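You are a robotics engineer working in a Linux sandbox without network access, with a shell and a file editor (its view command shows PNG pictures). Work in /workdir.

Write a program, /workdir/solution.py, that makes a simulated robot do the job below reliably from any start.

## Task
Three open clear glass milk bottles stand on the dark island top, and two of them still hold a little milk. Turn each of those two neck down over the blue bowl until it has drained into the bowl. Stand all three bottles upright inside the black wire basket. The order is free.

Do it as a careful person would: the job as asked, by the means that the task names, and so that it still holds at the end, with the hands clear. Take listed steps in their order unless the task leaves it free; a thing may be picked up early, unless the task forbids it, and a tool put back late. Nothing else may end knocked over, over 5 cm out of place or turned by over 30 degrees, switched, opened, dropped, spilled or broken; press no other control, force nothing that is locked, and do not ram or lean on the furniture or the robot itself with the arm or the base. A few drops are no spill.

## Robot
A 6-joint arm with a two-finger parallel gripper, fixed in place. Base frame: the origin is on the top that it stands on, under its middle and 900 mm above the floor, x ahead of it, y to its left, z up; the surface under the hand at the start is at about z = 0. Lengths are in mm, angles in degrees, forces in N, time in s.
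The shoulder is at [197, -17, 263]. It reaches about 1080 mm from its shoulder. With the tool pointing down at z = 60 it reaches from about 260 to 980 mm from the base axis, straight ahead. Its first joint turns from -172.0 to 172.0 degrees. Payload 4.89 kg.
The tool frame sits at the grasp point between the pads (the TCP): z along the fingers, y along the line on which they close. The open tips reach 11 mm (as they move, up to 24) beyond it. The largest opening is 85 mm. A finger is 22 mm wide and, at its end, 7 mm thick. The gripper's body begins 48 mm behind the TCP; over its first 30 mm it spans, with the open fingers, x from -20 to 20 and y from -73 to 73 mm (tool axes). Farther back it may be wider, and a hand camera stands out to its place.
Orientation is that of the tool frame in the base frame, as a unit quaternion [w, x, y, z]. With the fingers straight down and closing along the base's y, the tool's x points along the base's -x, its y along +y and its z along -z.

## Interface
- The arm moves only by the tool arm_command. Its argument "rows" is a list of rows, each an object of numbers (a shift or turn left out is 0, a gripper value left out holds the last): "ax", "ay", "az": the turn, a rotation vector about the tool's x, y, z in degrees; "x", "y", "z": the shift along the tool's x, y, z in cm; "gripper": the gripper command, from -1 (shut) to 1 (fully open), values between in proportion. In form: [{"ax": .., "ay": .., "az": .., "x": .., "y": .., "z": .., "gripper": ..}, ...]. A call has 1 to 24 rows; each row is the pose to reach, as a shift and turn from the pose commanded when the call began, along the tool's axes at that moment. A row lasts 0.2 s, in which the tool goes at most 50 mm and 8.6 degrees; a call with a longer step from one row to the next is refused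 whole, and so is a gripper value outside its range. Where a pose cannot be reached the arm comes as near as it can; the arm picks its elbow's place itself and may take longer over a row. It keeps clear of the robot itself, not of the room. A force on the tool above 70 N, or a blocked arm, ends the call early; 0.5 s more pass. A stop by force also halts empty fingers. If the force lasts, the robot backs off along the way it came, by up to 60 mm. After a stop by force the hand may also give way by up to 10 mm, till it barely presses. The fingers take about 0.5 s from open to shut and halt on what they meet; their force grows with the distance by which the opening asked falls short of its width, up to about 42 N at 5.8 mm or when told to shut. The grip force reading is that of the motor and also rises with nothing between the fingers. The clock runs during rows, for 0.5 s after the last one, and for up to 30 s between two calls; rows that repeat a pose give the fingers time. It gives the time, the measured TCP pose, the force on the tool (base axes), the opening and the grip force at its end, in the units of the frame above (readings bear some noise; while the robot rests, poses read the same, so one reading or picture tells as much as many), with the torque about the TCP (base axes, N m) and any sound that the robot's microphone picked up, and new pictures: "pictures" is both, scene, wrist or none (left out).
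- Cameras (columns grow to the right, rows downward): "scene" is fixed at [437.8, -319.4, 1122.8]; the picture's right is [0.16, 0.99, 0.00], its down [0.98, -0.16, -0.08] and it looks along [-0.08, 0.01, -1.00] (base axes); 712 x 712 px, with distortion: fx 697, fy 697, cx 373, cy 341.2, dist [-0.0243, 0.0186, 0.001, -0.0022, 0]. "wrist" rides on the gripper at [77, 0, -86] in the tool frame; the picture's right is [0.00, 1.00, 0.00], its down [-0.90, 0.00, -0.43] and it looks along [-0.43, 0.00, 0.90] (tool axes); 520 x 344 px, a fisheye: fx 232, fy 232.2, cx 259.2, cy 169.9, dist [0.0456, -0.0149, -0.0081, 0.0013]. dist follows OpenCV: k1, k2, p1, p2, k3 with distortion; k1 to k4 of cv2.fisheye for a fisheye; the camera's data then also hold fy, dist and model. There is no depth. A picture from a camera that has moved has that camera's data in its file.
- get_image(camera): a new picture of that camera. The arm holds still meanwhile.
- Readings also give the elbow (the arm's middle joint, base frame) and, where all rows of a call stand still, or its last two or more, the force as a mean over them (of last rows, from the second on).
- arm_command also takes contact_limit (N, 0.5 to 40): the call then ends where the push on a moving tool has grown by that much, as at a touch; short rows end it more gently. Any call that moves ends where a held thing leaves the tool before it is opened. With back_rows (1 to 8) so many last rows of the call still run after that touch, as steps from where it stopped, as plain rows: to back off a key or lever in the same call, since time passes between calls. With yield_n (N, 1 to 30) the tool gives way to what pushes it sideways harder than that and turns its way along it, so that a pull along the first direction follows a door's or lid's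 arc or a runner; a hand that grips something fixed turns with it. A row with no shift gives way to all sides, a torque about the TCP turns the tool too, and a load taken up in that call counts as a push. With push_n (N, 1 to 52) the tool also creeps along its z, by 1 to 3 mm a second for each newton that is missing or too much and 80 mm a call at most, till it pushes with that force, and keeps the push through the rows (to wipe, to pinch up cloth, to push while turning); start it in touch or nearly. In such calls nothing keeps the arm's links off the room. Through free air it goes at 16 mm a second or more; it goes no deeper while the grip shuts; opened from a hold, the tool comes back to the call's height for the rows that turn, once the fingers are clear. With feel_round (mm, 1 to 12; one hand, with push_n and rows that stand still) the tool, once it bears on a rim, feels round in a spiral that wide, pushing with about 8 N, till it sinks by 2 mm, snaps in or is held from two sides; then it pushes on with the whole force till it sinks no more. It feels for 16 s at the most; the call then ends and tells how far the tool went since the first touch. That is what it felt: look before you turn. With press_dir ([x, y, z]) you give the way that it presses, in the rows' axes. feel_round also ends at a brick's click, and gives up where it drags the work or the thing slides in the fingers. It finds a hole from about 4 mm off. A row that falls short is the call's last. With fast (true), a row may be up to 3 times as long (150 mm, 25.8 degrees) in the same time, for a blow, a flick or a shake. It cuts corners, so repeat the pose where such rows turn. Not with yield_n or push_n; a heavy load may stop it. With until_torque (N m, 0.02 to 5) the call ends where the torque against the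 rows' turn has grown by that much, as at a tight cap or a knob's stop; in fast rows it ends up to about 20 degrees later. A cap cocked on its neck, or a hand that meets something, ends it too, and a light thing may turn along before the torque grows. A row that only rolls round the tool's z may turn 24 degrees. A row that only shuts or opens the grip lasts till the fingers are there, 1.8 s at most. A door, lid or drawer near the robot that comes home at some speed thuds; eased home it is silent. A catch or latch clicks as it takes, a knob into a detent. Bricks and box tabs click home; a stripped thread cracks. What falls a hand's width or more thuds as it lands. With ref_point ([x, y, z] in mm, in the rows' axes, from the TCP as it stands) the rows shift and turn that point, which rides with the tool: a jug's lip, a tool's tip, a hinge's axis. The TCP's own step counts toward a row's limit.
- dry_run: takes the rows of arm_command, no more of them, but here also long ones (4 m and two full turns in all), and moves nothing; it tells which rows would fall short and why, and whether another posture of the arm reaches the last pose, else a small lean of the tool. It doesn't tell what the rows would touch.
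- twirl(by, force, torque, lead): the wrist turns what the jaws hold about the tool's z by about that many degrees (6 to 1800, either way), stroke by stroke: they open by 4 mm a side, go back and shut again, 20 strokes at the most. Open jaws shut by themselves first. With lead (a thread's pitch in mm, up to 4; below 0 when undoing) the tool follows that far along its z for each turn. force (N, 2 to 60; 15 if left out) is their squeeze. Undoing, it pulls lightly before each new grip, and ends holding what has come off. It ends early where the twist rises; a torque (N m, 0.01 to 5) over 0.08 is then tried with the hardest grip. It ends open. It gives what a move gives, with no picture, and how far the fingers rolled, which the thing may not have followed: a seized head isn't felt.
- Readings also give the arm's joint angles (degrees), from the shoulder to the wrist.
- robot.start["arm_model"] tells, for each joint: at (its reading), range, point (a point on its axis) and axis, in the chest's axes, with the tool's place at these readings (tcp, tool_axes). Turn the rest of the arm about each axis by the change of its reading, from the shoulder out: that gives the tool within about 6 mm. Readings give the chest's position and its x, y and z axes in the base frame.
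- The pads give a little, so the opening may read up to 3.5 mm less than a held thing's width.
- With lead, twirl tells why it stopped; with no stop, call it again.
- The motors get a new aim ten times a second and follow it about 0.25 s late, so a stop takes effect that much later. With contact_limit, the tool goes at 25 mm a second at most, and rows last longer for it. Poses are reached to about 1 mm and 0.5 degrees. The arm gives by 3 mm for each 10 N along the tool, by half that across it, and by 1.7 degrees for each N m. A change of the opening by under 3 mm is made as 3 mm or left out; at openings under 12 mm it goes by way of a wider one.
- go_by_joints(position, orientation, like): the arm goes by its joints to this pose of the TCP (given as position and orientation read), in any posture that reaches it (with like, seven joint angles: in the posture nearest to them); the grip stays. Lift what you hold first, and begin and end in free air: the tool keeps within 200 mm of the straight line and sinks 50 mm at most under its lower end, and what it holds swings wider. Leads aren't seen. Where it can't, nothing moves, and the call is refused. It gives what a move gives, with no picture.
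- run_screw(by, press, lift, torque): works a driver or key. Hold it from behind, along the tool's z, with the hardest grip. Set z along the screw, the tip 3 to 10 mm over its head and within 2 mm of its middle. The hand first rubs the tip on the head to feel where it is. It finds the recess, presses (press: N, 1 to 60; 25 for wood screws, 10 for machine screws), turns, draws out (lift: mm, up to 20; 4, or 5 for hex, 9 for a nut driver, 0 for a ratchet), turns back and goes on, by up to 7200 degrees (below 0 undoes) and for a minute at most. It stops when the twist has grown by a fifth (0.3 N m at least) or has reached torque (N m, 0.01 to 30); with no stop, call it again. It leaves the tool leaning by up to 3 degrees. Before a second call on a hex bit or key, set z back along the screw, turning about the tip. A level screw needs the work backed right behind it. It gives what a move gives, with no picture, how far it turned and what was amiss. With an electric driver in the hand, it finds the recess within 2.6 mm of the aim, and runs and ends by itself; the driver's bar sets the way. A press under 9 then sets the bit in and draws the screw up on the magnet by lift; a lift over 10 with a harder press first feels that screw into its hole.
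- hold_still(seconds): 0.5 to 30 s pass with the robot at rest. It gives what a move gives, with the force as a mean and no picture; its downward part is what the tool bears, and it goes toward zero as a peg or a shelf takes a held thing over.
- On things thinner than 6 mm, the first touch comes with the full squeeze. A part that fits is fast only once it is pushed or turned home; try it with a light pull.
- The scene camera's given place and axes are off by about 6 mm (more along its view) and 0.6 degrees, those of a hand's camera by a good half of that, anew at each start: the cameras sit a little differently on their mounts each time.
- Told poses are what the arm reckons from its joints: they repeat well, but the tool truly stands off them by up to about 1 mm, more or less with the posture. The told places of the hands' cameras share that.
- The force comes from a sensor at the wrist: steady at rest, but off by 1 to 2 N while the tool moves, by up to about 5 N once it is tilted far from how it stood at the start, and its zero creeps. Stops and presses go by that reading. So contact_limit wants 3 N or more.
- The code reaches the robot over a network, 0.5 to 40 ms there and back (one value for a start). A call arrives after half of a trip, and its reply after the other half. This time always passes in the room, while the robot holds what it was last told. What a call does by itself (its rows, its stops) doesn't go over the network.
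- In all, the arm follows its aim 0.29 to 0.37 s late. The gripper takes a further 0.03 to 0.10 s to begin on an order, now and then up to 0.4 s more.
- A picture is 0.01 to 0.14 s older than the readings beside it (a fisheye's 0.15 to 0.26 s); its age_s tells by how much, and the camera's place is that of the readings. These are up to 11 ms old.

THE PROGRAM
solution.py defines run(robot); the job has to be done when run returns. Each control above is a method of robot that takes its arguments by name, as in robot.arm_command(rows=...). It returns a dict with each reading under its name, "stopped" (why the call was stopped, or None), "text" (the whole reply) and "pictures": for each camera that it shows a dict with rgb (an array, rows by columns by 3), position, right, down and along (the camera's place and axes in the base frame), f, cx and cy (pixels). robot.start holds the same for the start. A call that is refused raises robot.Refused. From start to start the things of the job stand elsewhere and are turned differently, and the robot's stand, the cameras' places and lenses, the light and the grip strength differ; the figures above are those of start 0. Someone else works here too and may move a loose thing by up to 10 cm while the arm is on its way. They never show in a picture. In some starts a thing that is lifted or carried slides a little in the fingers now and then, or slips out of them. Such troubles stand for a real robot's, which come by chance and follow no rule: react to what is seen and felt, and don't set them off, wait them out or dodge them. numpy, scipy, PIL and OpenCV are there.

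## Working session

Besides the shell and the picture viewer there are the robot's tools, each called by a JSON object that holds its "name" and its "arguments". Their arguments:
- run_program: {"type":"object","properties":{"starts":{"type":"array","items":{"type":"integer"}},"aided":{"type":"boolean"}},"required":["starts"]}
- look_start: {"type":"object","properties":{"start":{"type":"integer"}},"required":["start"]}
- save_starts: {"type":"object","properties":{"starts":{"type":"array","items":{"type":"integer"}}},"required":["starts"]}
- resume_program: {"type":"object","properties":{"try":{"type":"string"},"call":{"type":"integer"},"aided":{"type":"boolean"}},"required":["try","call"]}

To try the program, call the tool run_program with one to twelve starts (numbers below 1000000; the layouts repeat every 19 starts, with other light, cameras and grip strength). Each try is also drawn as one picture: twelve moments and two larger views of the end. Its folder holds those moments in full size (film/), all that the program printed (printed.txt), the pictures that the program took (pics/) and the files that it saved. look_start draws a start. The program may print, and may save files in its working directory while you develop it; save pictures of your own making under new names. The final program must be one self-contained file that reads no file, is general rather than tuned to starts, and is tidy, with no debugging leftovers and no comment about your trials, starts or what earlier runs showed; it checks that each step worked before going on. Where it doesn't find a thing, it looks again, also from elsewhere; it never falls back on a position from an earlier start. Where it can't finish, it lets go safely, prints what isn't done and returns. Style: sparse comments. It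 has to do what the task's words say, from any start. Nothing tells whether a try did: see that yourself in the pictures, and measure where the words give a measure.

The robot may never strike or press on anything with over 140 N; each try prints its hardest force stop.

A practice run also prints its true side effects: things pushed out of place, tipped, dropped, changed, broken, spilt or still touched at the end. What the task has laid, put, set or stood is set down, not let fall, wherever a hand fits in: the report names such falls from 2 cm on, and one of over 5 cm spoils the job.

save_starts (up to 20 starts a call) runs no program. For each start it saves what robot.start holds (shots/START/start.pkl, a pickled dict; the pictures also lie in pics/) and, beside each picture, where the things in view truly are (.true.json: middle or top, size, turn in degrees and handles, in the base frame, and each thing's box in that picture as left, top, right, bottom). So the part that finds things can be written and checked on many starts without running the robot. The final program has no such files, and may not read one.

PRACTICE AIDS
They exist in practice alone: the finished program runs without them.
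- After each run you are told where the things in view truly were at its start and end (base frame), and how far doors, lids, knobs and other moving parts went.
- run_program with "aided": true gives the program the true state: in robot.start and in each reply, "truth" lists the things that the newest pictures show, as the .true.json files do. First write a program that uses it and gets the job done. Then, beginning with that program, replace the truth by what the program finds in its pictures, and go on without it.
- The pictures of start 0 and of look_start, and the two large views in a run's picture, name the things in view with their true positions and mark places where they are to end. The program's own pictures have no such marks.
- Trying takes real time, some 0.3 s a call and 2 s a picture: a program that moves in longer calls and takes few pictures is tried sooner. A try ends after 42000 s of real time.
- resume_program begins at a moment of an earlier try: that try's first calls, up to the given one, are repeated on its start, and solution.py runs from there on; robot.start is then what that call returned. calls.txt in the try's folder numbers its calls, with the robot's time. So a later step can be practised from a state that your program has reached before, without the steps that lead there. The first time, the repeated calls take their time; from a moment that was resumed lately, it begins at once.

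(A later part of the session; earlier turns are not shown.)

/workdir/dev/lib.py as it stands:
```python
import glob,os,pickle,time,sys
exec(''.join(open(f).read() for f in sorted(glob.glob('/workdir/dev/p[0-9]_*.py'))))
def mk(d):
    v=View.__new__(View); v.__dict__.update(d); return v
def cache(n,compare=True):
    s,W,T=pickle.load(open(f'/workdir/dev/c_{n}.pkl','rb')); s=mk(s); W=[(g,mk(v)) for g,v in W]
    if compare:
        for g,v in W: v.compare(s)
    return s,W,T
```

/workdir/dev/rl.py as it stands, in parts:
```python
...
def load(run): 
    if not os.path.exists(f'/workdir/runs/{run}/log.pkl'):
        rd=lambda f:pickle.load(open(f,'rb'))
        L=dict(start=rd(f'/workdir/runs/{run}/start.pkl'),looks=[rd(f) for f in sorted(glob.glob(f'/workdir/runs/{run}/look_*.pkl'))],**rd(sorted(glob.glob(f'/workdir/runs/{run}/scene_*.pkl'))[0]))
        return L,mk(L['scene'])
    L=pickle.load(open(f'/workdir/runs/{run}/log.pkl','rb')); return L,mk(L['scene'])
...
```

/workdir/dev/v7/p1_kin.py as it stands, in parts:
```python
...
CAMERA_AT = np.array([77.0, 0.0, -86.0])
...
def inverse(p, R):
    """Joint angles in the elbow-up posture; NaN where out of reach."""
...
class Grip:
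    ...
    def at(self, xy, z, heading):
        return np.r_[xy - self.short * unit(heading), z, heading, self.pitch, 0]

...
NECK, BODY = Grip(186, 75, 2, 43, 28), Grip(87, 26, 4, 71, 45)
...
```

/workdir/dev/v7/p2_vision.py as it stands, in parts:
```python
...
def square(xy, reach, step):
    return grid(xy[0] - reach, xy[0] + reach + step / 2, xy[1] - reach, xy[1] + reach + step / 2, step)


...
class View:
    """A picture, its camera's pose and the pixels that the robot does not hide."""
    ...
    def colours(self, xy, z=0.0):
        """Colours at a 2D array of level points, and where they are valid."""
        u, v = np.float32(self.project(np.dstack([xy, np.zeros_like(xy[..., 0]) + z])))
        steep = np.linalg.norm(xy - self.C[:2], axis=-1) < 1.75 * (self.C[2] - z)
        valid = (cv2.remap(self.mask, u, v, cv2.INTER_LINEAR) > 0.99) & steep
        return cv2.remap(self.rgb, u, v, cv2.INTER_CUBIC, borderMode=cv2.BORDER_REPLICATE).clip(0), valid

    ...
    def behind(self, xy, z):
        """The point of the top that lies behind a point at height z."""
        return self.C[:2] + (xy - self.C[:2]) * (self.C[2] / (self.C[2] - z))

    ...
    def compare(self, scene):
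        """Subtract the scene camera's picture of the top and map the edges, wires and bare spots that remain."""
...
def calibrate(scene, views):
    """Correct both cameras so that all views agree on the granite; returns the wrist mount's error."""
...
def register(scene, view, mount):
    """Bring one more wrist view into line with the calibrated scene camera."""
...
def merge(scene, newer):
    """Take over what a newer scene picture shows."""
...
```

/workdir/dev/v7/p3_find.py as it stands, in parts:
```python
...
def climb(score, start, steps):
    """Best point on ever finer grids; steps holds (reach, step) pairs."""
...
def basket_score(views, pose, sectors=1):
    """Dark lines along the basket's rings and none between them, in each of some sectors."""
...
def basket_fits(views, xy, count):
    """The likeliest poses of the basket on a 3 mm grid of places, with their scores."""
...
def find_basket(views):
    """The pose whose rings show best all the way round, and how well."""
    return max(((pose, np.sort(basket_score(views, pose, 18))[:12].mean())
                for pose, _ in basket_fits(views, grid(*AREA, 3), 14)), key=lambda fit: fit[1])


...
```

{"name": "run_program", "arguments": {"starts": [57,58,59,60,61,62,63,64]}}

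```text
start 57: the program ran to its end; ended at 501 s after 178 calls; force stops 0; side effects: none; picture: runs/021_start57/film.png
truly, at the start (base frame, mm): capped milk bottle middle [383.0, -194.0, 95.0], turned -90.0 degrees; soup bowl middle [390.0, -35.0, 30.0], turned 106.0 degrees; wire basket top [325.0, -610.0, 4.0], turned -180.0 degrees; capped milk bottle middle [470.0, -300.0, 95.0], turned -180.0 degrees; capped milk bottle middle [541.0, -160.0, 95.0], turned 82.0 degrees; wire basket middle [325.0, -610.0, 52.0], turned -180.0 degrees; dish cloth middle [248.0, -372.0, 1.0], its own corners [[350.0, -260.0, 3.0], [142.0, -269.0, 1.0], [150.0, -478.0, 1.0], [358.0, -469.0, 2.0]], 100% lying open
truly, at the end (base frame, mm): capped milk bottle middle [258.0, -625.0, 100.0], turned -115.0 degrees; soup bowl middle [390.0, -35.0, 30.0], turned 106.0 degrees; wire basket top [325.0, -610.0, 4.0], turned -180.0 degrees; capped milk bottle middle [329.0, -573.0, 100.0], turned -128.0 degrees; capped milk bottle middle [389.0, -627.0, 100.0], turned 38.0 degrees; preserve jar middle [540.0, -450.0, 46.0], turned -110.0 degrees; wire basket middle [325.0, -610.0, 52.0], turned -180.0 degrees; breakfast cup middle [643.0, -424.0, 33.0], turned -165.0 degrees; dish cloth middle [248.0, -372.0, 1.0], its own corners [[350.0, -260.0, 3.0], [142.0, -269.0, 1.0], [150.0, -478.0, 1.0], [358.0, -469.0, 2.0]], 100% lying open; breakfast cup middle [634.0, -294.0, 33.0], turned 160.0 degrees; pepper mill top middle [381.0, -850.0, 118.0], turned to -0.0 degrees (shut 0.0, open 360.0); teaspoon middle [566.0, -750.0, 3.0], turned -160.0 degrees; spoon stand middle [511.0, -840.0, 135.0], turned -180.0 degrees
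truly, parts that move: pepper mill top turns from 0 (shut) to 360 (open) degrees: -0 at the start, -0 to -0 on the way, -0 at the end

start 58: the program ran to its end; ended at 507 s after 176 calls; force stops 0; side effects: none; picture: runs/021_start58/film.png
truly, at the start (base frame, mm): capped milk bottle middle [270.0, 184.0, 95.0], turned 141.0 degrees; soup bowl middle [205.0, 347.0, 30.0], turned -135.0 degrees; wire basket top [575.0, -248.0, 4.0], turned -141.0 degrees; capped milk bottle middle [498.0, 139.0, 95.0], turned 42.0 degrees; capped milk bottle middle [454.0, 274.0, 95.0], turned 48.0 degrees; preserve jar middle [665.0, 99.0, 46.0], turned -65.0 degrees; breakfast cup middle [621.0, 276.0, 33.0], turned -155.0 degrees; breakfast cup middle [720.0, 190.0, 33.0], turned -120.0 degrees; jar lid middle [452.0, 481.0, 99.0], turned -135.0 degrees; dish cloth middle [403.0, -53.0, 1.0], its own corners [[396.0, 99.0, 3.0], [255.0, -54.0, 1.0], [409.0, -196.0, 1.0], [549.0, -43.0, 2.0]], 100% lying open; empty jar middle [452.0, 481.0, 52.0], turned -135.0 degrees
truly, at the end (base frame, mm): capped milk bottle middle [534.0, -300.0, 100.0], turned 91.0 degrees; soup bowl middle [205.0, 347.0, 30.0], turned -135.0 degrees; wire basket top [575.0, -248.0, 4.0], turned -141.0 degrees; capped milk bottle middle [548.0, -218.0, 100.0], turned 81.0 degrees; capped milk bottle middle [634.0, -226.0, 100.0], turned -8.0 degrees; wire basket middle [575.0, -248.0, 52.0], turned -141.0 degrees; preserve jar middle [665.0, 99.0, 46.0], turned -65.0 degrees; pepper mill top middle [835.0, -296.0, 118.0], turned to -0.0 degrees (shut 0.0, open 360.0); salt jar lid middle [771.0, -374.0, 99.0], turned -160.0 degrees; salt shaker lid middle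 [831.0, -364.0, 130.0], turned -135.0 degrees; spoon stand middle [920.0, -197.0, 135.0], turned -135.0 degrees; dish cloth middle [403.0, -53.0, 1.0], its own corners [[396.0, 99.0, 3.0], [255.0, -54.0, 1.0], [409.0, -196.0, 1.0], [549.0, -43.0, 2.0]], 100% lying open; pepper mill middle [835.0, -296.0, 50.0], turned -135.0 degrees; salt jar middle [771.0, -374.0, 52.0], turned -160.0 degrees; breakfast cup middle [720.0, 190.0, 33.0], turned -120.0 degrees; salt shaker middle [831.0, -364.0, 55.0], turned -135.0 degrees
truly, parts that move: pepper mill top turns from 0 (shut) to 360 (open) degrees: -0 at the start, -0 to -0 on the way, -0 at the end

start 59: the program ran to its end; ended at 645 s after 226 calls; force stops 0; side effects: none; picture: runs/021_start59/film.png
truly, at the start (base frame, mm): capped milk bottle middle [381.0, -118.0, 95.0], turned -177.0 degrees; soup bowl middle [397.0, 15.0, 30.0], turned -85.0 degrees; wire basket top [337.0, -646.0, 4.0], turned -179.0 degrees; capped milk bottle middle [409.0, -353.0, 95.0], turned -3.0 degrees; capped milk bottle middle [569.0, -180.0, 95.0], turned -174.0 degrees; preserve jar middle [540.0, -450.0, 46.0], turned -110.0 degrees; breakfast cup middle [634.0, -294.0, 33.0], turned 160.0 degrees; jar lid middle [660.0, -30.0, 99.0], turned -180.0 degrees
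truly, at the end (base frame, mm): capped milk bottle middle [272.0, -662.0, 100.0], turned 149.0 degrees; soup bowl middle [397.0, 15.0, 30.0], turned -85.0 degrees; wire basket top [337.0, -646.0, 4.0], turned -179.0 degrees; capped milk bottle middle [335.0, -607.0, 100.0], turned 62.0 degrees; capped milk bottle middle [400.0, -662.0, 100.0], turned 103.0 degrees; preserve jar middle [540.0, -450.0, 46.0], turned -110.0 degrees; wire basket middle [337.0, -646.0, 52.0], turned -179.0 degrees; breakfast cup middle [643.0, -424.0, 33.0], turned -165.0 degrees; dish cloth middle [248.0, -372.0, 1.0], its own corners [[350.0, -260.0, 3.0], [142.0, -269.0, 1.0], [150.0, -478.0, 1.0], [358.0, -469.0, 2.0]], 100% lying open; pepper mill top middle [381.0, -850.0, 118.0], turned to -0.0 degrees (shut 0.0, open 360.0); breakfast cup middle [634.0, -294.0, 33.0], turned 160.0 degrees; spoon stand middle [511.0, -840.0, 135.0], turned -180.0 degrees; teaspoon middle [566.0, -750.0, 3.0], turned -160.0 degrees; salt jar lid middle [281.0, -860.0, 99.0], turned 155.0 degrees; pepper mill middle [381.0, -850.0, 50.0], turned -180.0 degrees; salt shaker lid middle [331.0, -895.0, 130.0], turned -180.0 degrees
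truly, parts that move: pepper mill top turns from 0 (shut) to 360 (open) degrees: -0 at the start, -0 to -0 on the way, -0 at the end
Looking afresh: the basket is not where it was.

start 60: the program ran to its end; ended at 485 s after 174 calls; force stops 0; side effects: none; picture: runs/021_start60/film.png
truly, at the start (base frame, mm): capped milk bottle middle [346.0, -218.0, 95.0], turned -2.0 degrees; soup bowl middle [381.0, -21.0, 30.0], turned -84.0 degrees; wire basket top [325.0, -610.0, 4.0], turned -180.0 degrees; capped milk bottle middle [406.0, -309.0, 95.0], turned 89.0 degrees; capped milk bottle middle [657.0, -136.0, 95.0], turned -175.0 degrees; jar lid middle [660.0, -30.0, 99.0], turned -180.0 degrees; empty jar middle [660.0, -30.0, 52.0], turned -180.0 degrees; batter bowl middle [600.0, 140.0, 46.0], turned -180.0 degrees
truly, at the end (base frame, mm): capped milk bottle middle [327.0, -572.0, 100.0], turned 51.0 degrees; soup bowl middle [381.0, -21.0, 30.0], turned -84.0 degrees; wire basket top [325.0, -610.0, 4.0], turned -180.0 degrees; capped milk bottle middle [257.0, -623.0, 100.0], turned 74.0 degrees; capped milk bottle middle [390.0, -625.0, 100.0], turned 119.0 degrees; preserve jar middle [540.0, -450.0, 46.0], turned -110.0 degrees; wire basket middle [325.0, -610.0, 52.0], turned -180.0 degrees; breakfast cup middle [643.0, -424.0, 33.0], turned -165.0 degrees; dish cloth middle [248.0, -372.0, 1.0], its own corners [[350.0, -260.0, 3.0], [142.0, -269.0, 1.0], [150.0, -478.0, 1.0], [358.0, -469.0, 2.0]], 100% lying open; breakfast cup middle [634.0, -294.0, 33.0], turned 160.0 degrees; pepper mill top middle [381.0, -850.0, 118.0], turned to -0.0 degrees (shut 0.0, open 360.0); teaspoon middle [566.0, -750.0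, 3.0], turned -160.0 degrees; spoon stand middle [511.0, -840.0, 135.0], turned -180.0 degrees
truly, parts that move: pepper mill top turns from 0 (shut) to 360 (open) degrees: -0 at the start, -0 to -0 on the way, -0 at the end

start 61: the program ran to its end; ended at 551 s after 195 calls; force stops 0; side effects: none; picture: runs/021_start61/film.png
truly, at the start (base frame, mm): capped milk bottle middle [568.0, -66.0, 95.0], turned -90.0 degrees; soup bowl middle [416.0, -195.0, 30.0], turned 61.0 degrees; wire basket top [325.0, -660.0, 4.0], turned -180.0 degrees; capped milk bottle middle [427.0, -400.0, 95.0], turned -177.0 degrees; capped milk bottle middle [591.0, -181.0, 95.0], turned -180.0 degrees; jar lid middle [660.0, -80.0, 99.0], turned -180.0 degrees; milk jug middle [216.0, -21.0, 60.0], turned -100.0 degrees; empty jar middle [660.0, -80.0, 52.0], turned -180.0 degrees; egg middle [324.0, 133.0, 36.0], turned -176.0 degrees; batter bowl middle [600.0, 90.0, 46.0], turned -180.0 degrees; egg middle [272.0, 129.0, 36.0], turned -176.0 degrees
truly, at the end (base frame, mm): capped milk bottle middle [328.0, -624.0, 100.0], turned -82.0 degrees; soup bowl middle [416.0, -195.0, 30.0], turned 61.0 degrees; wire basket top [325.0, -660.0, 4.0], turned -180.0 degrees; capped milk bottle middle [258.0, -670.0, 100.0], turned 178.0 degrees; capped milk bottle middle [390.0, -676.0, 100.0], turned 91.0 degrees; preserve jar middle [540.0, -500.0, 46.0], turned -110.0 degrees; wire basket middle [325.0, -660.0, 52.0], turned -180.0 degrees; dish cloth middle [248.0, -422.0, 1.0], its own corners [[350.0, -310.0, 3.0], [142.0, -319.0, 1.0], [150.0, -528.0, 1.0], [358.0, -519.0, 2.0]], 100% lying open; breakfast cup middle [643.0, -474.0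, 33.0], turned -165.0 degrees; breakfast cup middle [634.0, -344.0, 33.0], turned 160.0 degrees; pepper mill top middle [381.0, -900.0, 118.0], turned to -0.0 degrees (shut 0.0, open 360.0)
truly, parts that move: pepper mill top turns from 0 (shut) to 360 (open) degrees: -0 at the start, -0 to -0 on the way, -0 at the end

start 62: the program ran to its end; ended at 570 s after 204 calls; force stops 0; side effects: none; picture: runs/021_start62/film.png
truly, at the start (base frame, mm): capped milk bottle middle [400.0, -200.0, 95.0], turned -180.0 degrees; soup bowl middle [381.0, -30.0, 30.0], turned 4.0 degrees; wire basket top [237.0, -668.0, 4.0], turned -178.0 degrees; capped milk bottle middle [470.0, -350.0, 95.0], turned -180.0 degrees; capped milk bottle middle [513.0, -123.0, 95.0], turned 9.0 degrees; wire basket middle [237.0, -668.0, 52.0], turned -178.0 degrees; dish cloth middle [248.0, -422.0, 1.0], its own corners [[350.0, -310.0, 3.0], [142.0, -319.0, 1.0], [150.0, -528.0, 1.0], [358.0, -519.0, 2.0]], 100% lying open
truly, at the end (base frame, mm): capped milk bottle middle [170.0, -684.0, 100.0], turned 150.0 degrees; soup bowl middle [381.0, -30.0, 30.0], turned 3.0 degrees; capped milk bottle middle [238.0, -630.0, 100.0], turned -103.0 degrees; capped milk bottle middle [305.0, -679.0, 100.0], turned 31.0 degrees; pepper mill top middle [381.0, -900.0, 118.0], turned to -0.0 degrees (shut 0.0, open 360.0); wire basket middle [237.0, -668.0, 52.0], turned -178.0 degrees; salt shaker lid middle [331.0, -945.0, 130.0], turned -180.0 degrees; spoon stand middle [511.0, -890.0, 135.0], turned -180.0 degrees; salt jar lid middle [281.0, -910.0, 99.0], turned 155.0 degrees; preserve jar middle [540.0, -500.0, 46.0], turned -110.0 degrees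; pepper mill middle [381.0, -900.0, 50.0], turned -180.0 degrees; teaspoon middle [566.0, -800.0, 3.0], turned -160.0 degrees; salt jar middle [281.0, -910.0, 52.0], turned 155.0 degrees; salt shaker middle [331.0, -945.0, 55.0], turned -180.0 degrees; dish cloth middle [248.0, -422.0, 1.0], its own corners [[350.0, -310.0, 3.0], [142.0, -319.0, 1.0], [150.0, -528.0, 1.0], [358.0, -519.0, 2.0]], 100% lying open; breakfast cup middle [643.0, -474.0, 33.0], turned -165.0 degrees
truly, parts that move: pepper mill top turns from 0 (shut) to 360 (open) degrees: -0 at the start, -0 to -0 on the way, -0 at the end

start 63: the program ran to its end; ended at 507 s after 175 calls; force stops 0; side effects: none; picture: runs/021_start63/film.png
truly, at the start (base frame, mm): capped milk bottle middle [400.0, -100.0, 95.0], turned -180.0 degrees; soup bowl middle [390.0, 100.0, 30.0], turned -180.0 degrees; wire basket top [325.0, -560.0, 4.0], turned -180.0 degrees; capped milk bottle middle [470.0, -250.0, 95.0], turned -180.0 degrees; capped milk bottle middle [494.0, -31.0, 95.0], turned -100.0 degrees; preserve jar middle [540.0, -400.0, 46.0], turned -110.0 degrees; wire basket middle [325.0, -560.0, 52.0], turned -180.0 degrees; dish cloth middle [248.0, -322.0, 1.0], its own corners [[350.0, -210.0, 3.0], [142.0, -219.0, 1.0], [150.0, -428.0, 1.0], [358.0, -419.0, 2.0]], 100% lying open; breakfast cup middle [643.0, -374.0, 33.0], turned -165.0 degrees; breakfast cup middle [634.0, -244.0, 33.0], turned 160.0 degrees
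truly, at the end (base frame, mm): capped milk bottle middle [261.0, -575.0, 100.0], turned 142.0 degrees; soup bowl middle [390.0, 100.0, 30.0], turned 180.0 degrees; wire basket top [325.0, -560.0, 4.0], turned -180.0 degrees; capped milk bottle middle [331.0, -523.0, 100.0], turned -130.0 degrees; capped milk bottle middle [389.0, -577.0, 100.0], turned -156.0 degrees; preserve jar middle [540.0, -400.0, 46.0], turned -110.0 degrees; wire basket middle [325.0, -560.0, 52.0], turned -180.0 degrees; breakfast cup middle [643.0, -374.0, 33.0], turned -165.0 degrees; dish cloth middle [248.0, -322.0, 1.0], its own corners [[350.0, -210.0, 3.0], [142.0, -219.0, 1.0], [150.0, -428.0, 1.0], [358.0, -419.0, 2.0]], 100% lying open; breakfast cup middle [634.0, -244.0, 33.0], turned 160.0 degrees; pepper mill top middle [381.0, -800.0, 118.0], turned to -0.0 degrees (shut 0.0, open 360.0); teaspoon middle [566.0, -700.0, 3.0], turned -160.0 degrees; spoon stand middle [511.0, -790.0, 135.0], turned -180.0 degrees
truly, parts that move: pepper mill top turns from 0 (shut) to 360 (open) degrees: -0 at the start, -0 to -0 on the way, -0 at the end

start 64: the program ran to its end; ended at 513 s after 180 calls; force stops 0; side effects: none; picture: runs/021_start64/film.png
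truly, at the start (base frame, mm): capped milk bottle middle [455.0, -68.0, 95.0], turned -6.0 degrees; soup bowl middle [390.0, 100.0, 30.0], turned -180.0 degrees; wire basket top [325.0, -560.0, 4.0], turned -180.0 degrees; capped milk bottle middle [492.0, -237.0, 95.0], turned 5.0 degrees; capped milk bottle middle [581.0, -86.0, 95.0], turned -176.0 degrees; jar lid middle [660.0, 20.0, 99.0], turned -180.0 degrees; breakfast cup middle [634.0, -244.0, 33.0], turned 160.0 degrees; preserve jar middle [540.0, -400.0, 46.0], turned -110.0 degrees; empty jar middle [660.0, 20.0, 52.0], turned -180.0 degrees; breakfast cup middle [643.0, -374.0, 33.0], turned -165.0 degrees; dish cloth middle [248.0, -322.0, 1.0], its own corners [[350.0, -210.0, 3.0], [142.0, -219.0, 1.0], [150.0, -428.0, 1.0], [358.0, -419.0, 2.0]], 100% lying open
truly, at the end (base frame, mm): capped milk bottle middle [259.0, -574.0, 100.0], turned -51.0 degrees; soup bowl middle [390.0, 100.0, 30.0], turned -180.0 degrees; wire basket top [325.0, -560.0, 4.0], turned 180.0 degrees; capped milk bottle middle [327.0, -521.0, 100.0], turned 52.0 degrees; capped milk bottle middle [390.0, -575.0, 100.0], turned 132.0 degrees; preserve jar middle [540.0, -400.0, 46.0], turned -110.0 degrees; wire basket middle [325.0, -560.0, 52.0], turned 180.0 degrees; breakfast cup middle [643.0, -374.0, 33.0], turned -165.0 degrees; dish cloth middle [248.0, -322.0, 1.0], its own corners [[350.0, -210.0, 3.0], [142.0, -219.0, 1.0], [150.0, -428.0, 1.0], [358.0, -419.0, 2.0]], 100% lying open; breakfast cup middle [634.0, -244.0, 33.0], turned 160.0 degrees; pepper mill top middle [381.0, -800.0, 118.0], turned to -0.0 degrees (shut 0.0, open 360.0); teaspoon middle [566.0, -700.0, 3.0], turned -160.0 degrees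; spoon stand middle [511.0, -790.0, 135.0], turned -180.0 degrees
truly, parts that move: pepper mill top turns from 0 (shut) to 360 (open) degrees: -0 at the start, -0 to -0 on the way, -0 at the end
```

```bash
cd /workdir; md5sum solution.py; ls runs/021_start59 runs/021_start59/film; ls runs/021_start59/pics | tail -5; sed -n 1,12p runs/021_start59/calls.txt | cut -c1-200; cat dev/t48.py
```

```text
3953f27f3ebf43499efb6f960f1c1216  solution.py
runs/021_start59:
calls.txt
film
film.png
pics
printed.txt
solution.py

runs/021_start59/film:
00_0s.png
01_42s.png
02_91s.png
03_128s.png
04_184s.png
05_231s.png
06_279s.png
07_365s.png
08_454s.png
09_515s.png
10_583s.png
11_645s.png
255_wrist.png
258_wrist.json
258_wrist.png
260_wrist.json
260_wrist.png
1 4.8 s arm_command
2 5.6 s arm_command
3 9.2 s arm_command
4 10.1 s arm_command
5 14.9 s arm_command
6 15.7 s arm_command
7 19.2 s arm_command
8 20.1 s arm_command
9 25.4 s arm_command
10 26.2 s arm_command
11 30.1 s arm_command
12 33.8 s arm_command
from rl import *
rows=[]
for run in sys.argv[1:]:
    L,sc=load(run); ims=[]; room=L['looks'][-1]['room']
    ls=[l for l in L['looks'] if 'scene' in l['reply']['pictures']]
    best=max(ls[-3:],key=lambda l:View(l['reply']['pictures']['scene'],qof(l['reply'])).colours(square(room['bowl'],130,8),0)[1].mean())
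    s=View(best['reply']['pictures']['scene'],qof(best['reply'])); s.C,s.R=sc.C,sc.R
    im=np.uint8(s.colours(square(room['bowl'],150,1)[:300,:300],20)[0].clip(0,255)); cv2.putText(im,run,(4,14),0,.5,(0,255,0),1); rows.append(im)
rows+=[0*rows[0]]*(-len(rows)%4)
cv2.imwrite('a.png',np.vstack([np.hstack(rows[i:i+4]) for i in range(0,len(rows),4)])[...,::-1])
```

View /workdir/runs/021_start59/film.png

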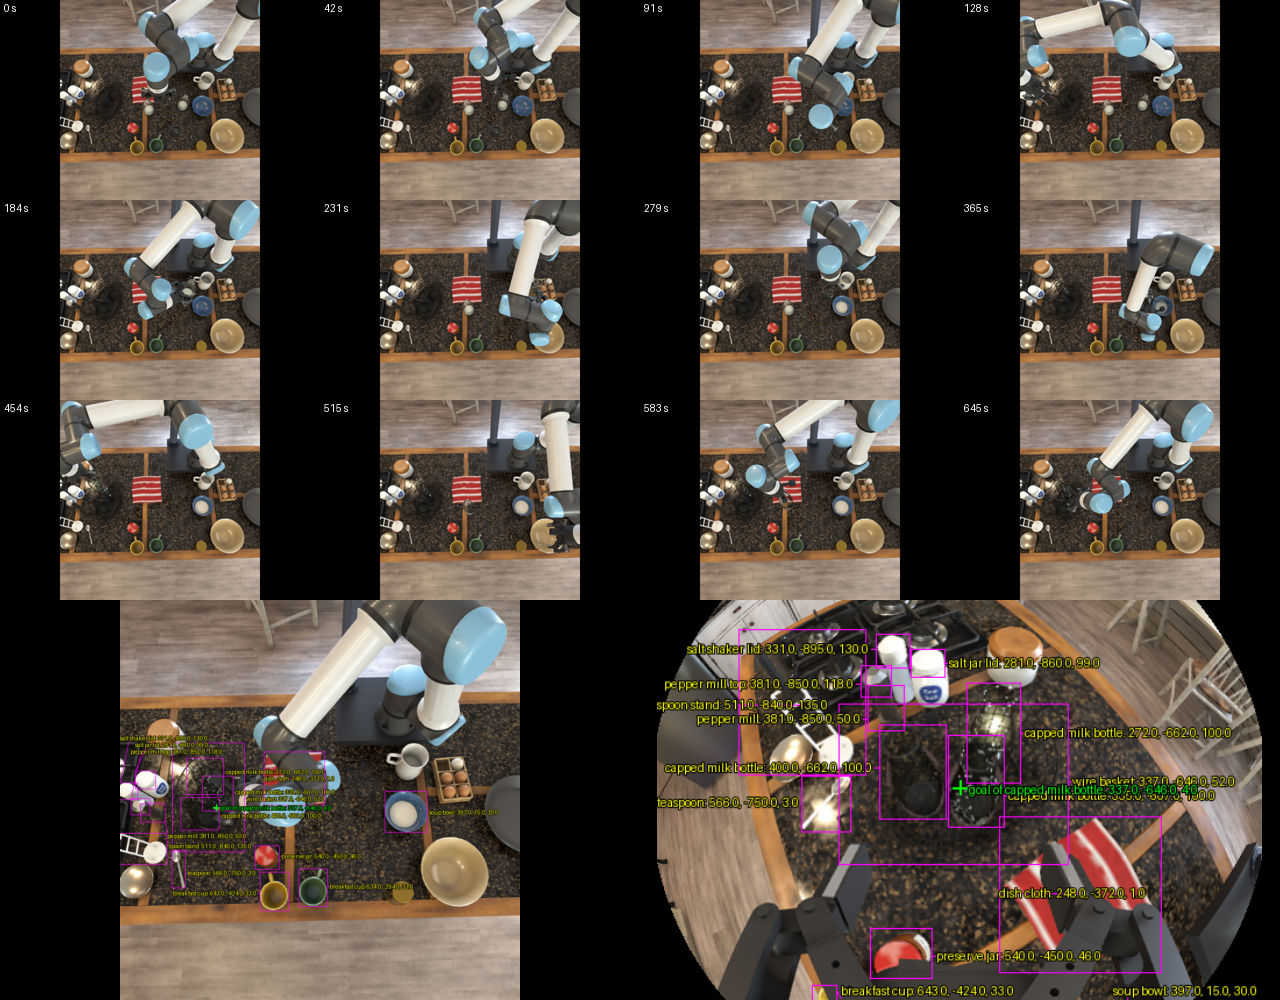

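```bash
cd /workdir/dev; cat ../runs/021_start59/pics/258_wrist.json; echo; ls ../runs/021_start59/pics/*.png | xargs -n1 basename | tr '\n' ' '; cat ../runs/021_start59/pics/000_scene.json
```

```text
{"position": [503.0, -617.1, 434.7], "right": [-0.167, 0.986, 0.0003], "down": [0.9291, 0.1575, -0.3346], "along": [-0.3299, -0.0556, -0.9424], "f": 232.0, "cx": 259.2, "cy": 169.9, "fy": 232.2, "dist": [0.0456, -0.0149, -0.0081, 0.0013], "model": "fisheye", "age_s": 0.196}
000_scene.png 000_wrist.png 002_scene.png 002_wrist.png 004_scene.png 004_wrist.png 006_wrist.png 009_wrist.png 012_wrist.png 016_wrist.png 020_wrist.png 022_wrist.png 025_wrist.png 029_scene.png 029_wrist.png 032_wrist.png 034_scene.png 034_wrist.png 038_wrist.png 042_wrist.png 046_wrist.png 049_wrist.png 051_wrist.png 052_scene.png 052_wrist.png 055_wrist.png 058_wrist.png 069_wrist.png 074_wrist.png 078_wrist.png 080_wrist.png 082_wrist.png 083_scene.png 083_wrist.png 087_scene.png 087_wrist.png 089_scene.png 089_wrist.png 098_scene.png 098_wrist.png 110_wrist.png 113_wrist.png 116_wrist.png 119_wrist.png 121_wrist.png 122_scene.png 122_wrist.png 125_wrist.png 128_wrist.png 137_wrist.png 142_wrist.png 145_wrist.png 147_wrist.png 149_wrist.png 150_scene.png 150_wrist.png 153_scene.png 153_wrist.png 155_scene.png 155_wrist.png 163_scene.png 163_wrist.png 174_wrist.png 177_wrist.png 180_wrist.png 183_wrist.png 185_wrist.png 186_scene.png 186_wrist.png 188_wrist.png 190_scene.png 190_wrist.png 201_scene.png 201_wrist.png 203_scene.png 203_wrist.png 205_wrist.png 207_wrist.png 209_wrist.png 212_wrist.png 216_wrist.png 218_wrist.png 220_wrist.png 223_scene.png 223_wrist.png 225_wrist.png 227_scene.png 227_wrist.png 230_wrist.png 233_wrist.png 237_wrist.png 239_wrist.png 241_wrist.png 242_scene.png 242_wrist.png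 244_wrist.png 246_wrist.png 255_wrist.png 258_wrist.png 260_wrist.png {"position": [686.1, -250.7, 1110.6], "right": [0.0253, 0.9997, 0.0], "down": [0.9405, -0.0238, -0.339], "along": [-0.3389, 0.0086, -0.9408], "f": 574.4, "cx": 373.0, "cy": 341.2, "fy": 574.5, "dist": [-0.0243, 0.0186, 0.001, -0.0022, 0], "model": "radial", "age_s": 0.048}
```

```bash
cd /workdir/dev; cat > t59.py <<'E'
from rl import *
import json
d='../runs/021_start59/pics/'
def pic(n,k):
    p=json.load(open(f'{d}{n:03}_{k}.json')); p['rgb']=cv2.imread(f'{d}{n:03}_{k}.png')[...,::-1].copy(); return p
CAM=np.array([[0,1,0],[-.9,0,-.43],[-.43,0,.9]]).T; CAM=Rotation.from_matrix(CAM).as_matrix()
def qn(n):
    p=pic(n,'wrist'); R=Rotation.from_matrix(np.stack([p['right'],p['down'],p['along']],1)).as_matrix()@CAM.T
    return inverse(np.array(p['position'])-R@CAMERA_AT,R)
sc=View(pic(0,'scene'),qn(0)); V=[View(pic(n,'wrist'),qn(n)) for n in(2,4,6,9,12,16,20,22,25,29,32,34)]
for n in(2,4,29,34): merge(sc,View(pic(n,'scene'),qn(n)))
mount=calibrate(sc,V)
for v in V: v.compare(sc)
bk,fit=find_basket(V); print(bk,fit); del V
G={52:NECK,83:BODY,87:BODY,89:BODY,98:BODY,122:NECK,150:BODY,153:BODY,155:BODY,163:BODY,186:NECK}
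ims=[]
for n in sorted(list(G)+[55,58,125,128,188]):
    if n in G: merge(sc,View(pic(n,'scene'),qn(n),G[n])); continue
    v=View(pic(n,'wrist'),qn(n),NECK); register(sc,v,mount); v.compare(sc)
    here=climb(lambda c:basket_score([v],c),bk,[(3,1.5)]); fits=basket_fits([v],square(bk,310,3),5)
    print(n,'%.3f'%here[1],here[0]-bk,[(f[0]-bk,'%.3f'%f[1]) for f in fits])
    g=np.float32(square(v.behind(bk[:2],40),260,1)); rgb=np.uint8(np.clip((v.colours(g)[0]/255)**.6*255,0,255))
    e=v.at(v.wires,g); m=np.dstack([np.uint8(np.clip(np.hypot(e[...,0],e[...,1])*255,0,255))]*3); m[e[...,2]<=0]=(0,0,90)
    if n>100: ims.append(np.vstack([rgb,m]))
cv2.imwrite('a.png',np.hstack(ims)[...,::-1])
E
python t59.py; grep -h -E "basket [0-9]" ../runs/01[89]_*/notes.txt ../runs/020_*/notes.txt | awk '{print $5, $4}' | sort -n | tail -42 | tr '\n' ';'
```

```text
[ 336.5 -646.    -1. ] 0.10012900982122723
55 0.134 [-1.5  0.   3. ] [(array([-2. , -0.5,  5. ]), '0.139'), (array([ 12. ,  -0.5, 174.5]), '0.066'), (array([  4. , -22.5,  22.5]), '0.097'), (array([ 17. ,  12.5, 170.5]), '0.075'), (array([ 39. ,  19.5, 157.5]), '0.064')]
58 0.166 [0. 0. 3.] [(array([ 1., -1.,  0.]), '0.159'), (array([ 20. ,  12.5, 168. ]), '0.070'), (array([-23. , -27.5,  12.5]), '0.081'), (array([-10.5,  -1.5,  10.5]), '0.108'), (array([  0., -12.,  16.]), '0.096')]
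125 0.082 [ 3.   0.  -1.5] [(array([-3.5, -1. ,  4.5]), '0.095'), (array([-11. ,  -1.5,  11. ]), '0.076'), (array([ 28.,  11., 167.]), '0.063'), (array([ -26. , -232.5,  103.5]), '0.112'), (array([ 11. ,   2.5, 158.5]), '0.060')]
128 0.096 [0.  0.  1.5] [(array([-1.5, -1. ,  4.5]), '0.112'), (array([ 26.5,  12. , 171.5]), '0.070'), (array([  7.,  -1., 176.]), '0.093'), (array([ 41. ,  -9.5, 152.5]), '0.071'), (array([-17. , -15.5,  10. ]), '0.084')]
188 0.068 [1.5 0.  1.5] [(array([ 4.5, -1. , -0.5]), '0.076'), (array([-34.5,  -8. ,  25.5]), '0.085'), (array([ 93.5,   7.5, 157. ]), '0.072'), (array([-23. , -27.5, 158.5]), '0.070'), (array([-34.5, -31.5,  22.5]), '0.053')]
0.824 0.092;0.824 0.104;0.827 0.101;0.832 0.102;0.836 0.086;0.838 0.114;0.849 0.108;0.854 0.112;0.873 0.099;0.885 0.086;0.886 0.08;0.887 0.087;0.887 0.098;0.887 0.101;0.892 0.086;0.911 0.112;0.924 0.099;0.93 0.087;0.941 0.085;0.962 0.095;0.979 0.111;1.038 0.099;1.06 0.081;1.073 0.092;2.347 0.041;2.916 0.036;3.032 0.03;3.148 0.031;3.282 0.042;3.465 0.037;3.721 0.037;3.805 0.032;3.933 0.028;3.969 0.027;4.112 0.022;5.312 0.022;5.379 0.024;5.504 0.017;5.715 0.022;7.816 0.01;7.843 0.014;11.939 0.011;
```

View /workdir/dev/a.png

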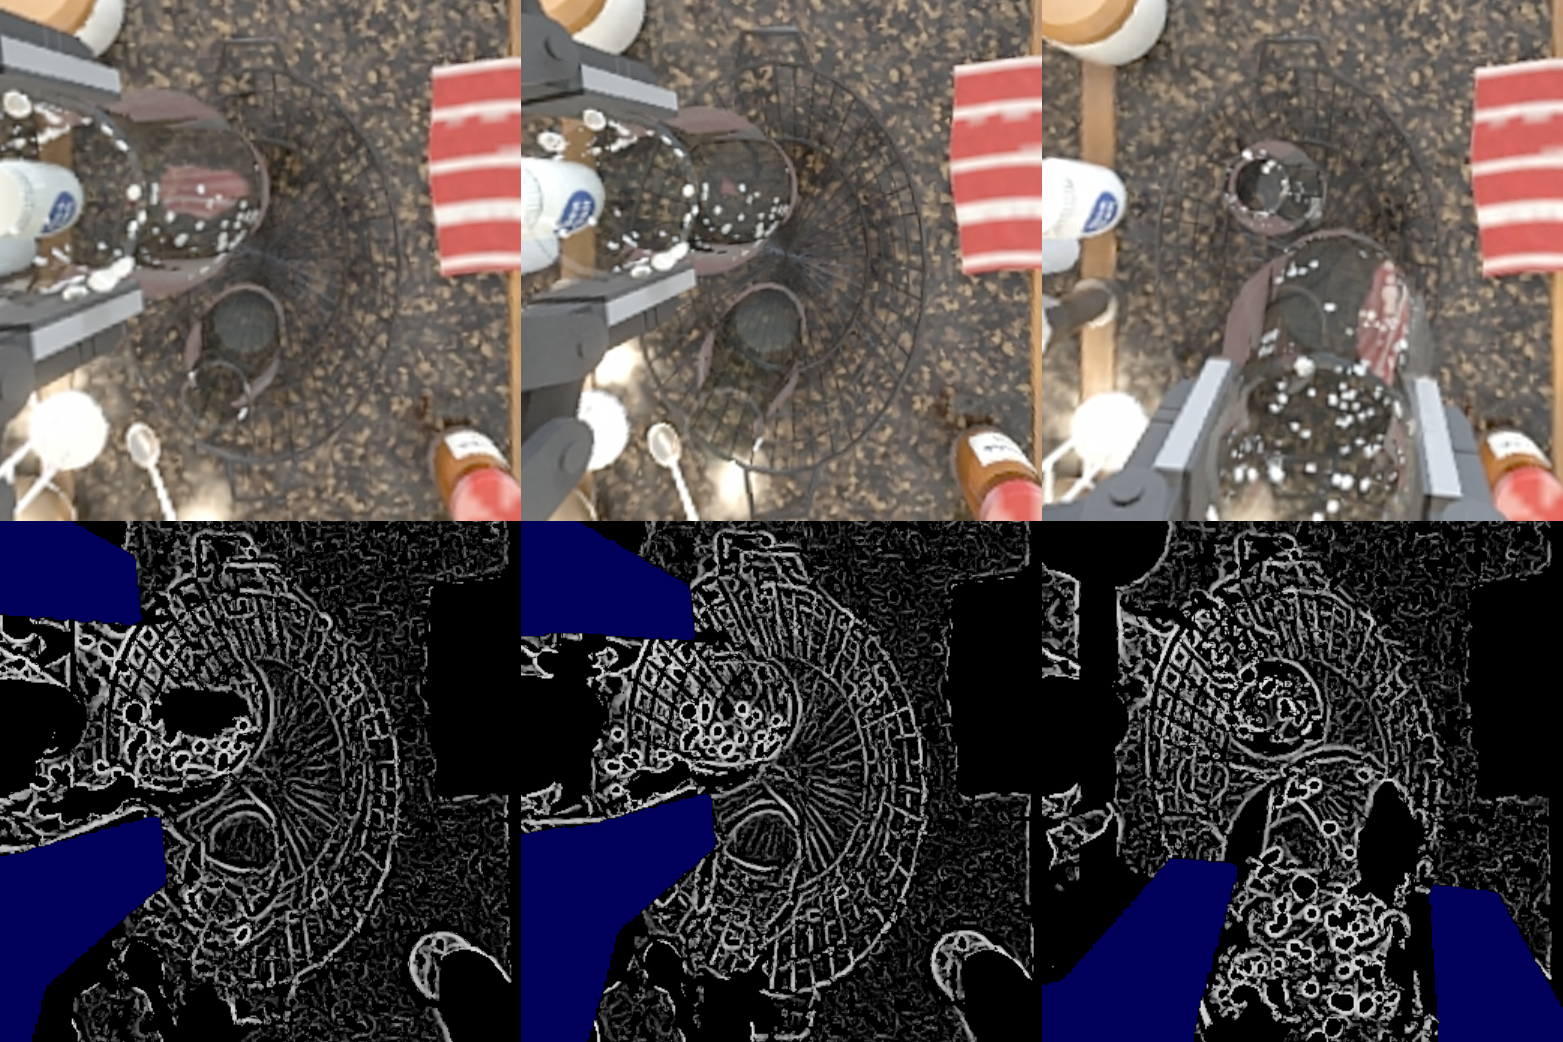

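```bash
cd /workdir; md5sum solution.py; ls dev runs | head -120; grep -n "elsewhere" -n dev/p*.py; wc -l solution.py
```

```text
3953f27f3ebf43499efb6f960f1c1216  solution.py
dev:
a.png
base.py
basket_mean.npy
bk_c.pkl
bk_s.pkl
build.sh
c_19.pkl
c_20.pkl
c_21.pkl
c_22.pkl
c_23.pkl
c_24.pkl
c_25.pkl
c_26.pkl
c_27.pkl
c_28.pkl
c_29.pkl
c_30.pkl
c_31.pkl
c_32.pkl
c_33.pkl
c_34.pkl
c_35.pkl
c_36.pkl
c_37.pkl
ca.pkl
cands.pkl
cb.pkl
close.pkl
close2.pkl
close3.pkl
det.py
dump.py
ex1.py
ex2.py
ex3.py
ex4.py
ex5.py
ex6.py
ex7.py
ex8.py
ex9.py
held.pkl
high.py
hook.py
lib.py
mkclose.py
mkheld.py
mkrooms.py
mock.py
moves.py
o1.txt
o2.txt
p1_kin.py
p2_vision.py
p3_find.py
p4_arm.py
p5_plan.py
p6_job.py
pick.py
prep.py
r_19.pkl
r_20.pkl
r_21.pkl
r_22.pkl
r_23.pkl
r_24.pkl
r_25.pkl
r_26.pkl
r_27.pkl
r_28.pkl
r_29.pkl
r_30.pkl
r_31.pkl
r_32.pkl
r_33.pkl
r_34.pkl
r_35.pkl
r_36.pkl
r_37.pkl
rl.py
sheet.py
stress.py
sv.pkl
t1.py
t10.py
t11.py
t12.py
t13.py
t14.py
t15.py
t16.py
t17.py
t18.py
t19.py
t2.py
t20.py
t21.py
t22.py
t23.py
t24.py
t25.py
t26.py
t27.py
t28.py
t29.py
t3.py
t30.py
t31.py
t32.py
t33.py
t34.py
t35.py
t36.py
t37.py
t38.py
t39.py
t4.py
dev/p3_find.py:252:    elsewhere = max(score for now, score in basket_fits(views, square(pose, 310, 3), 5)
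dev/p3_find.py:254:    if here < 0.04 or elsewhere > 1.3 * here:
dev/p6_job.py:88:        """Views of the whole top, from a little elsewhere each time."""
1328 solution.py
```

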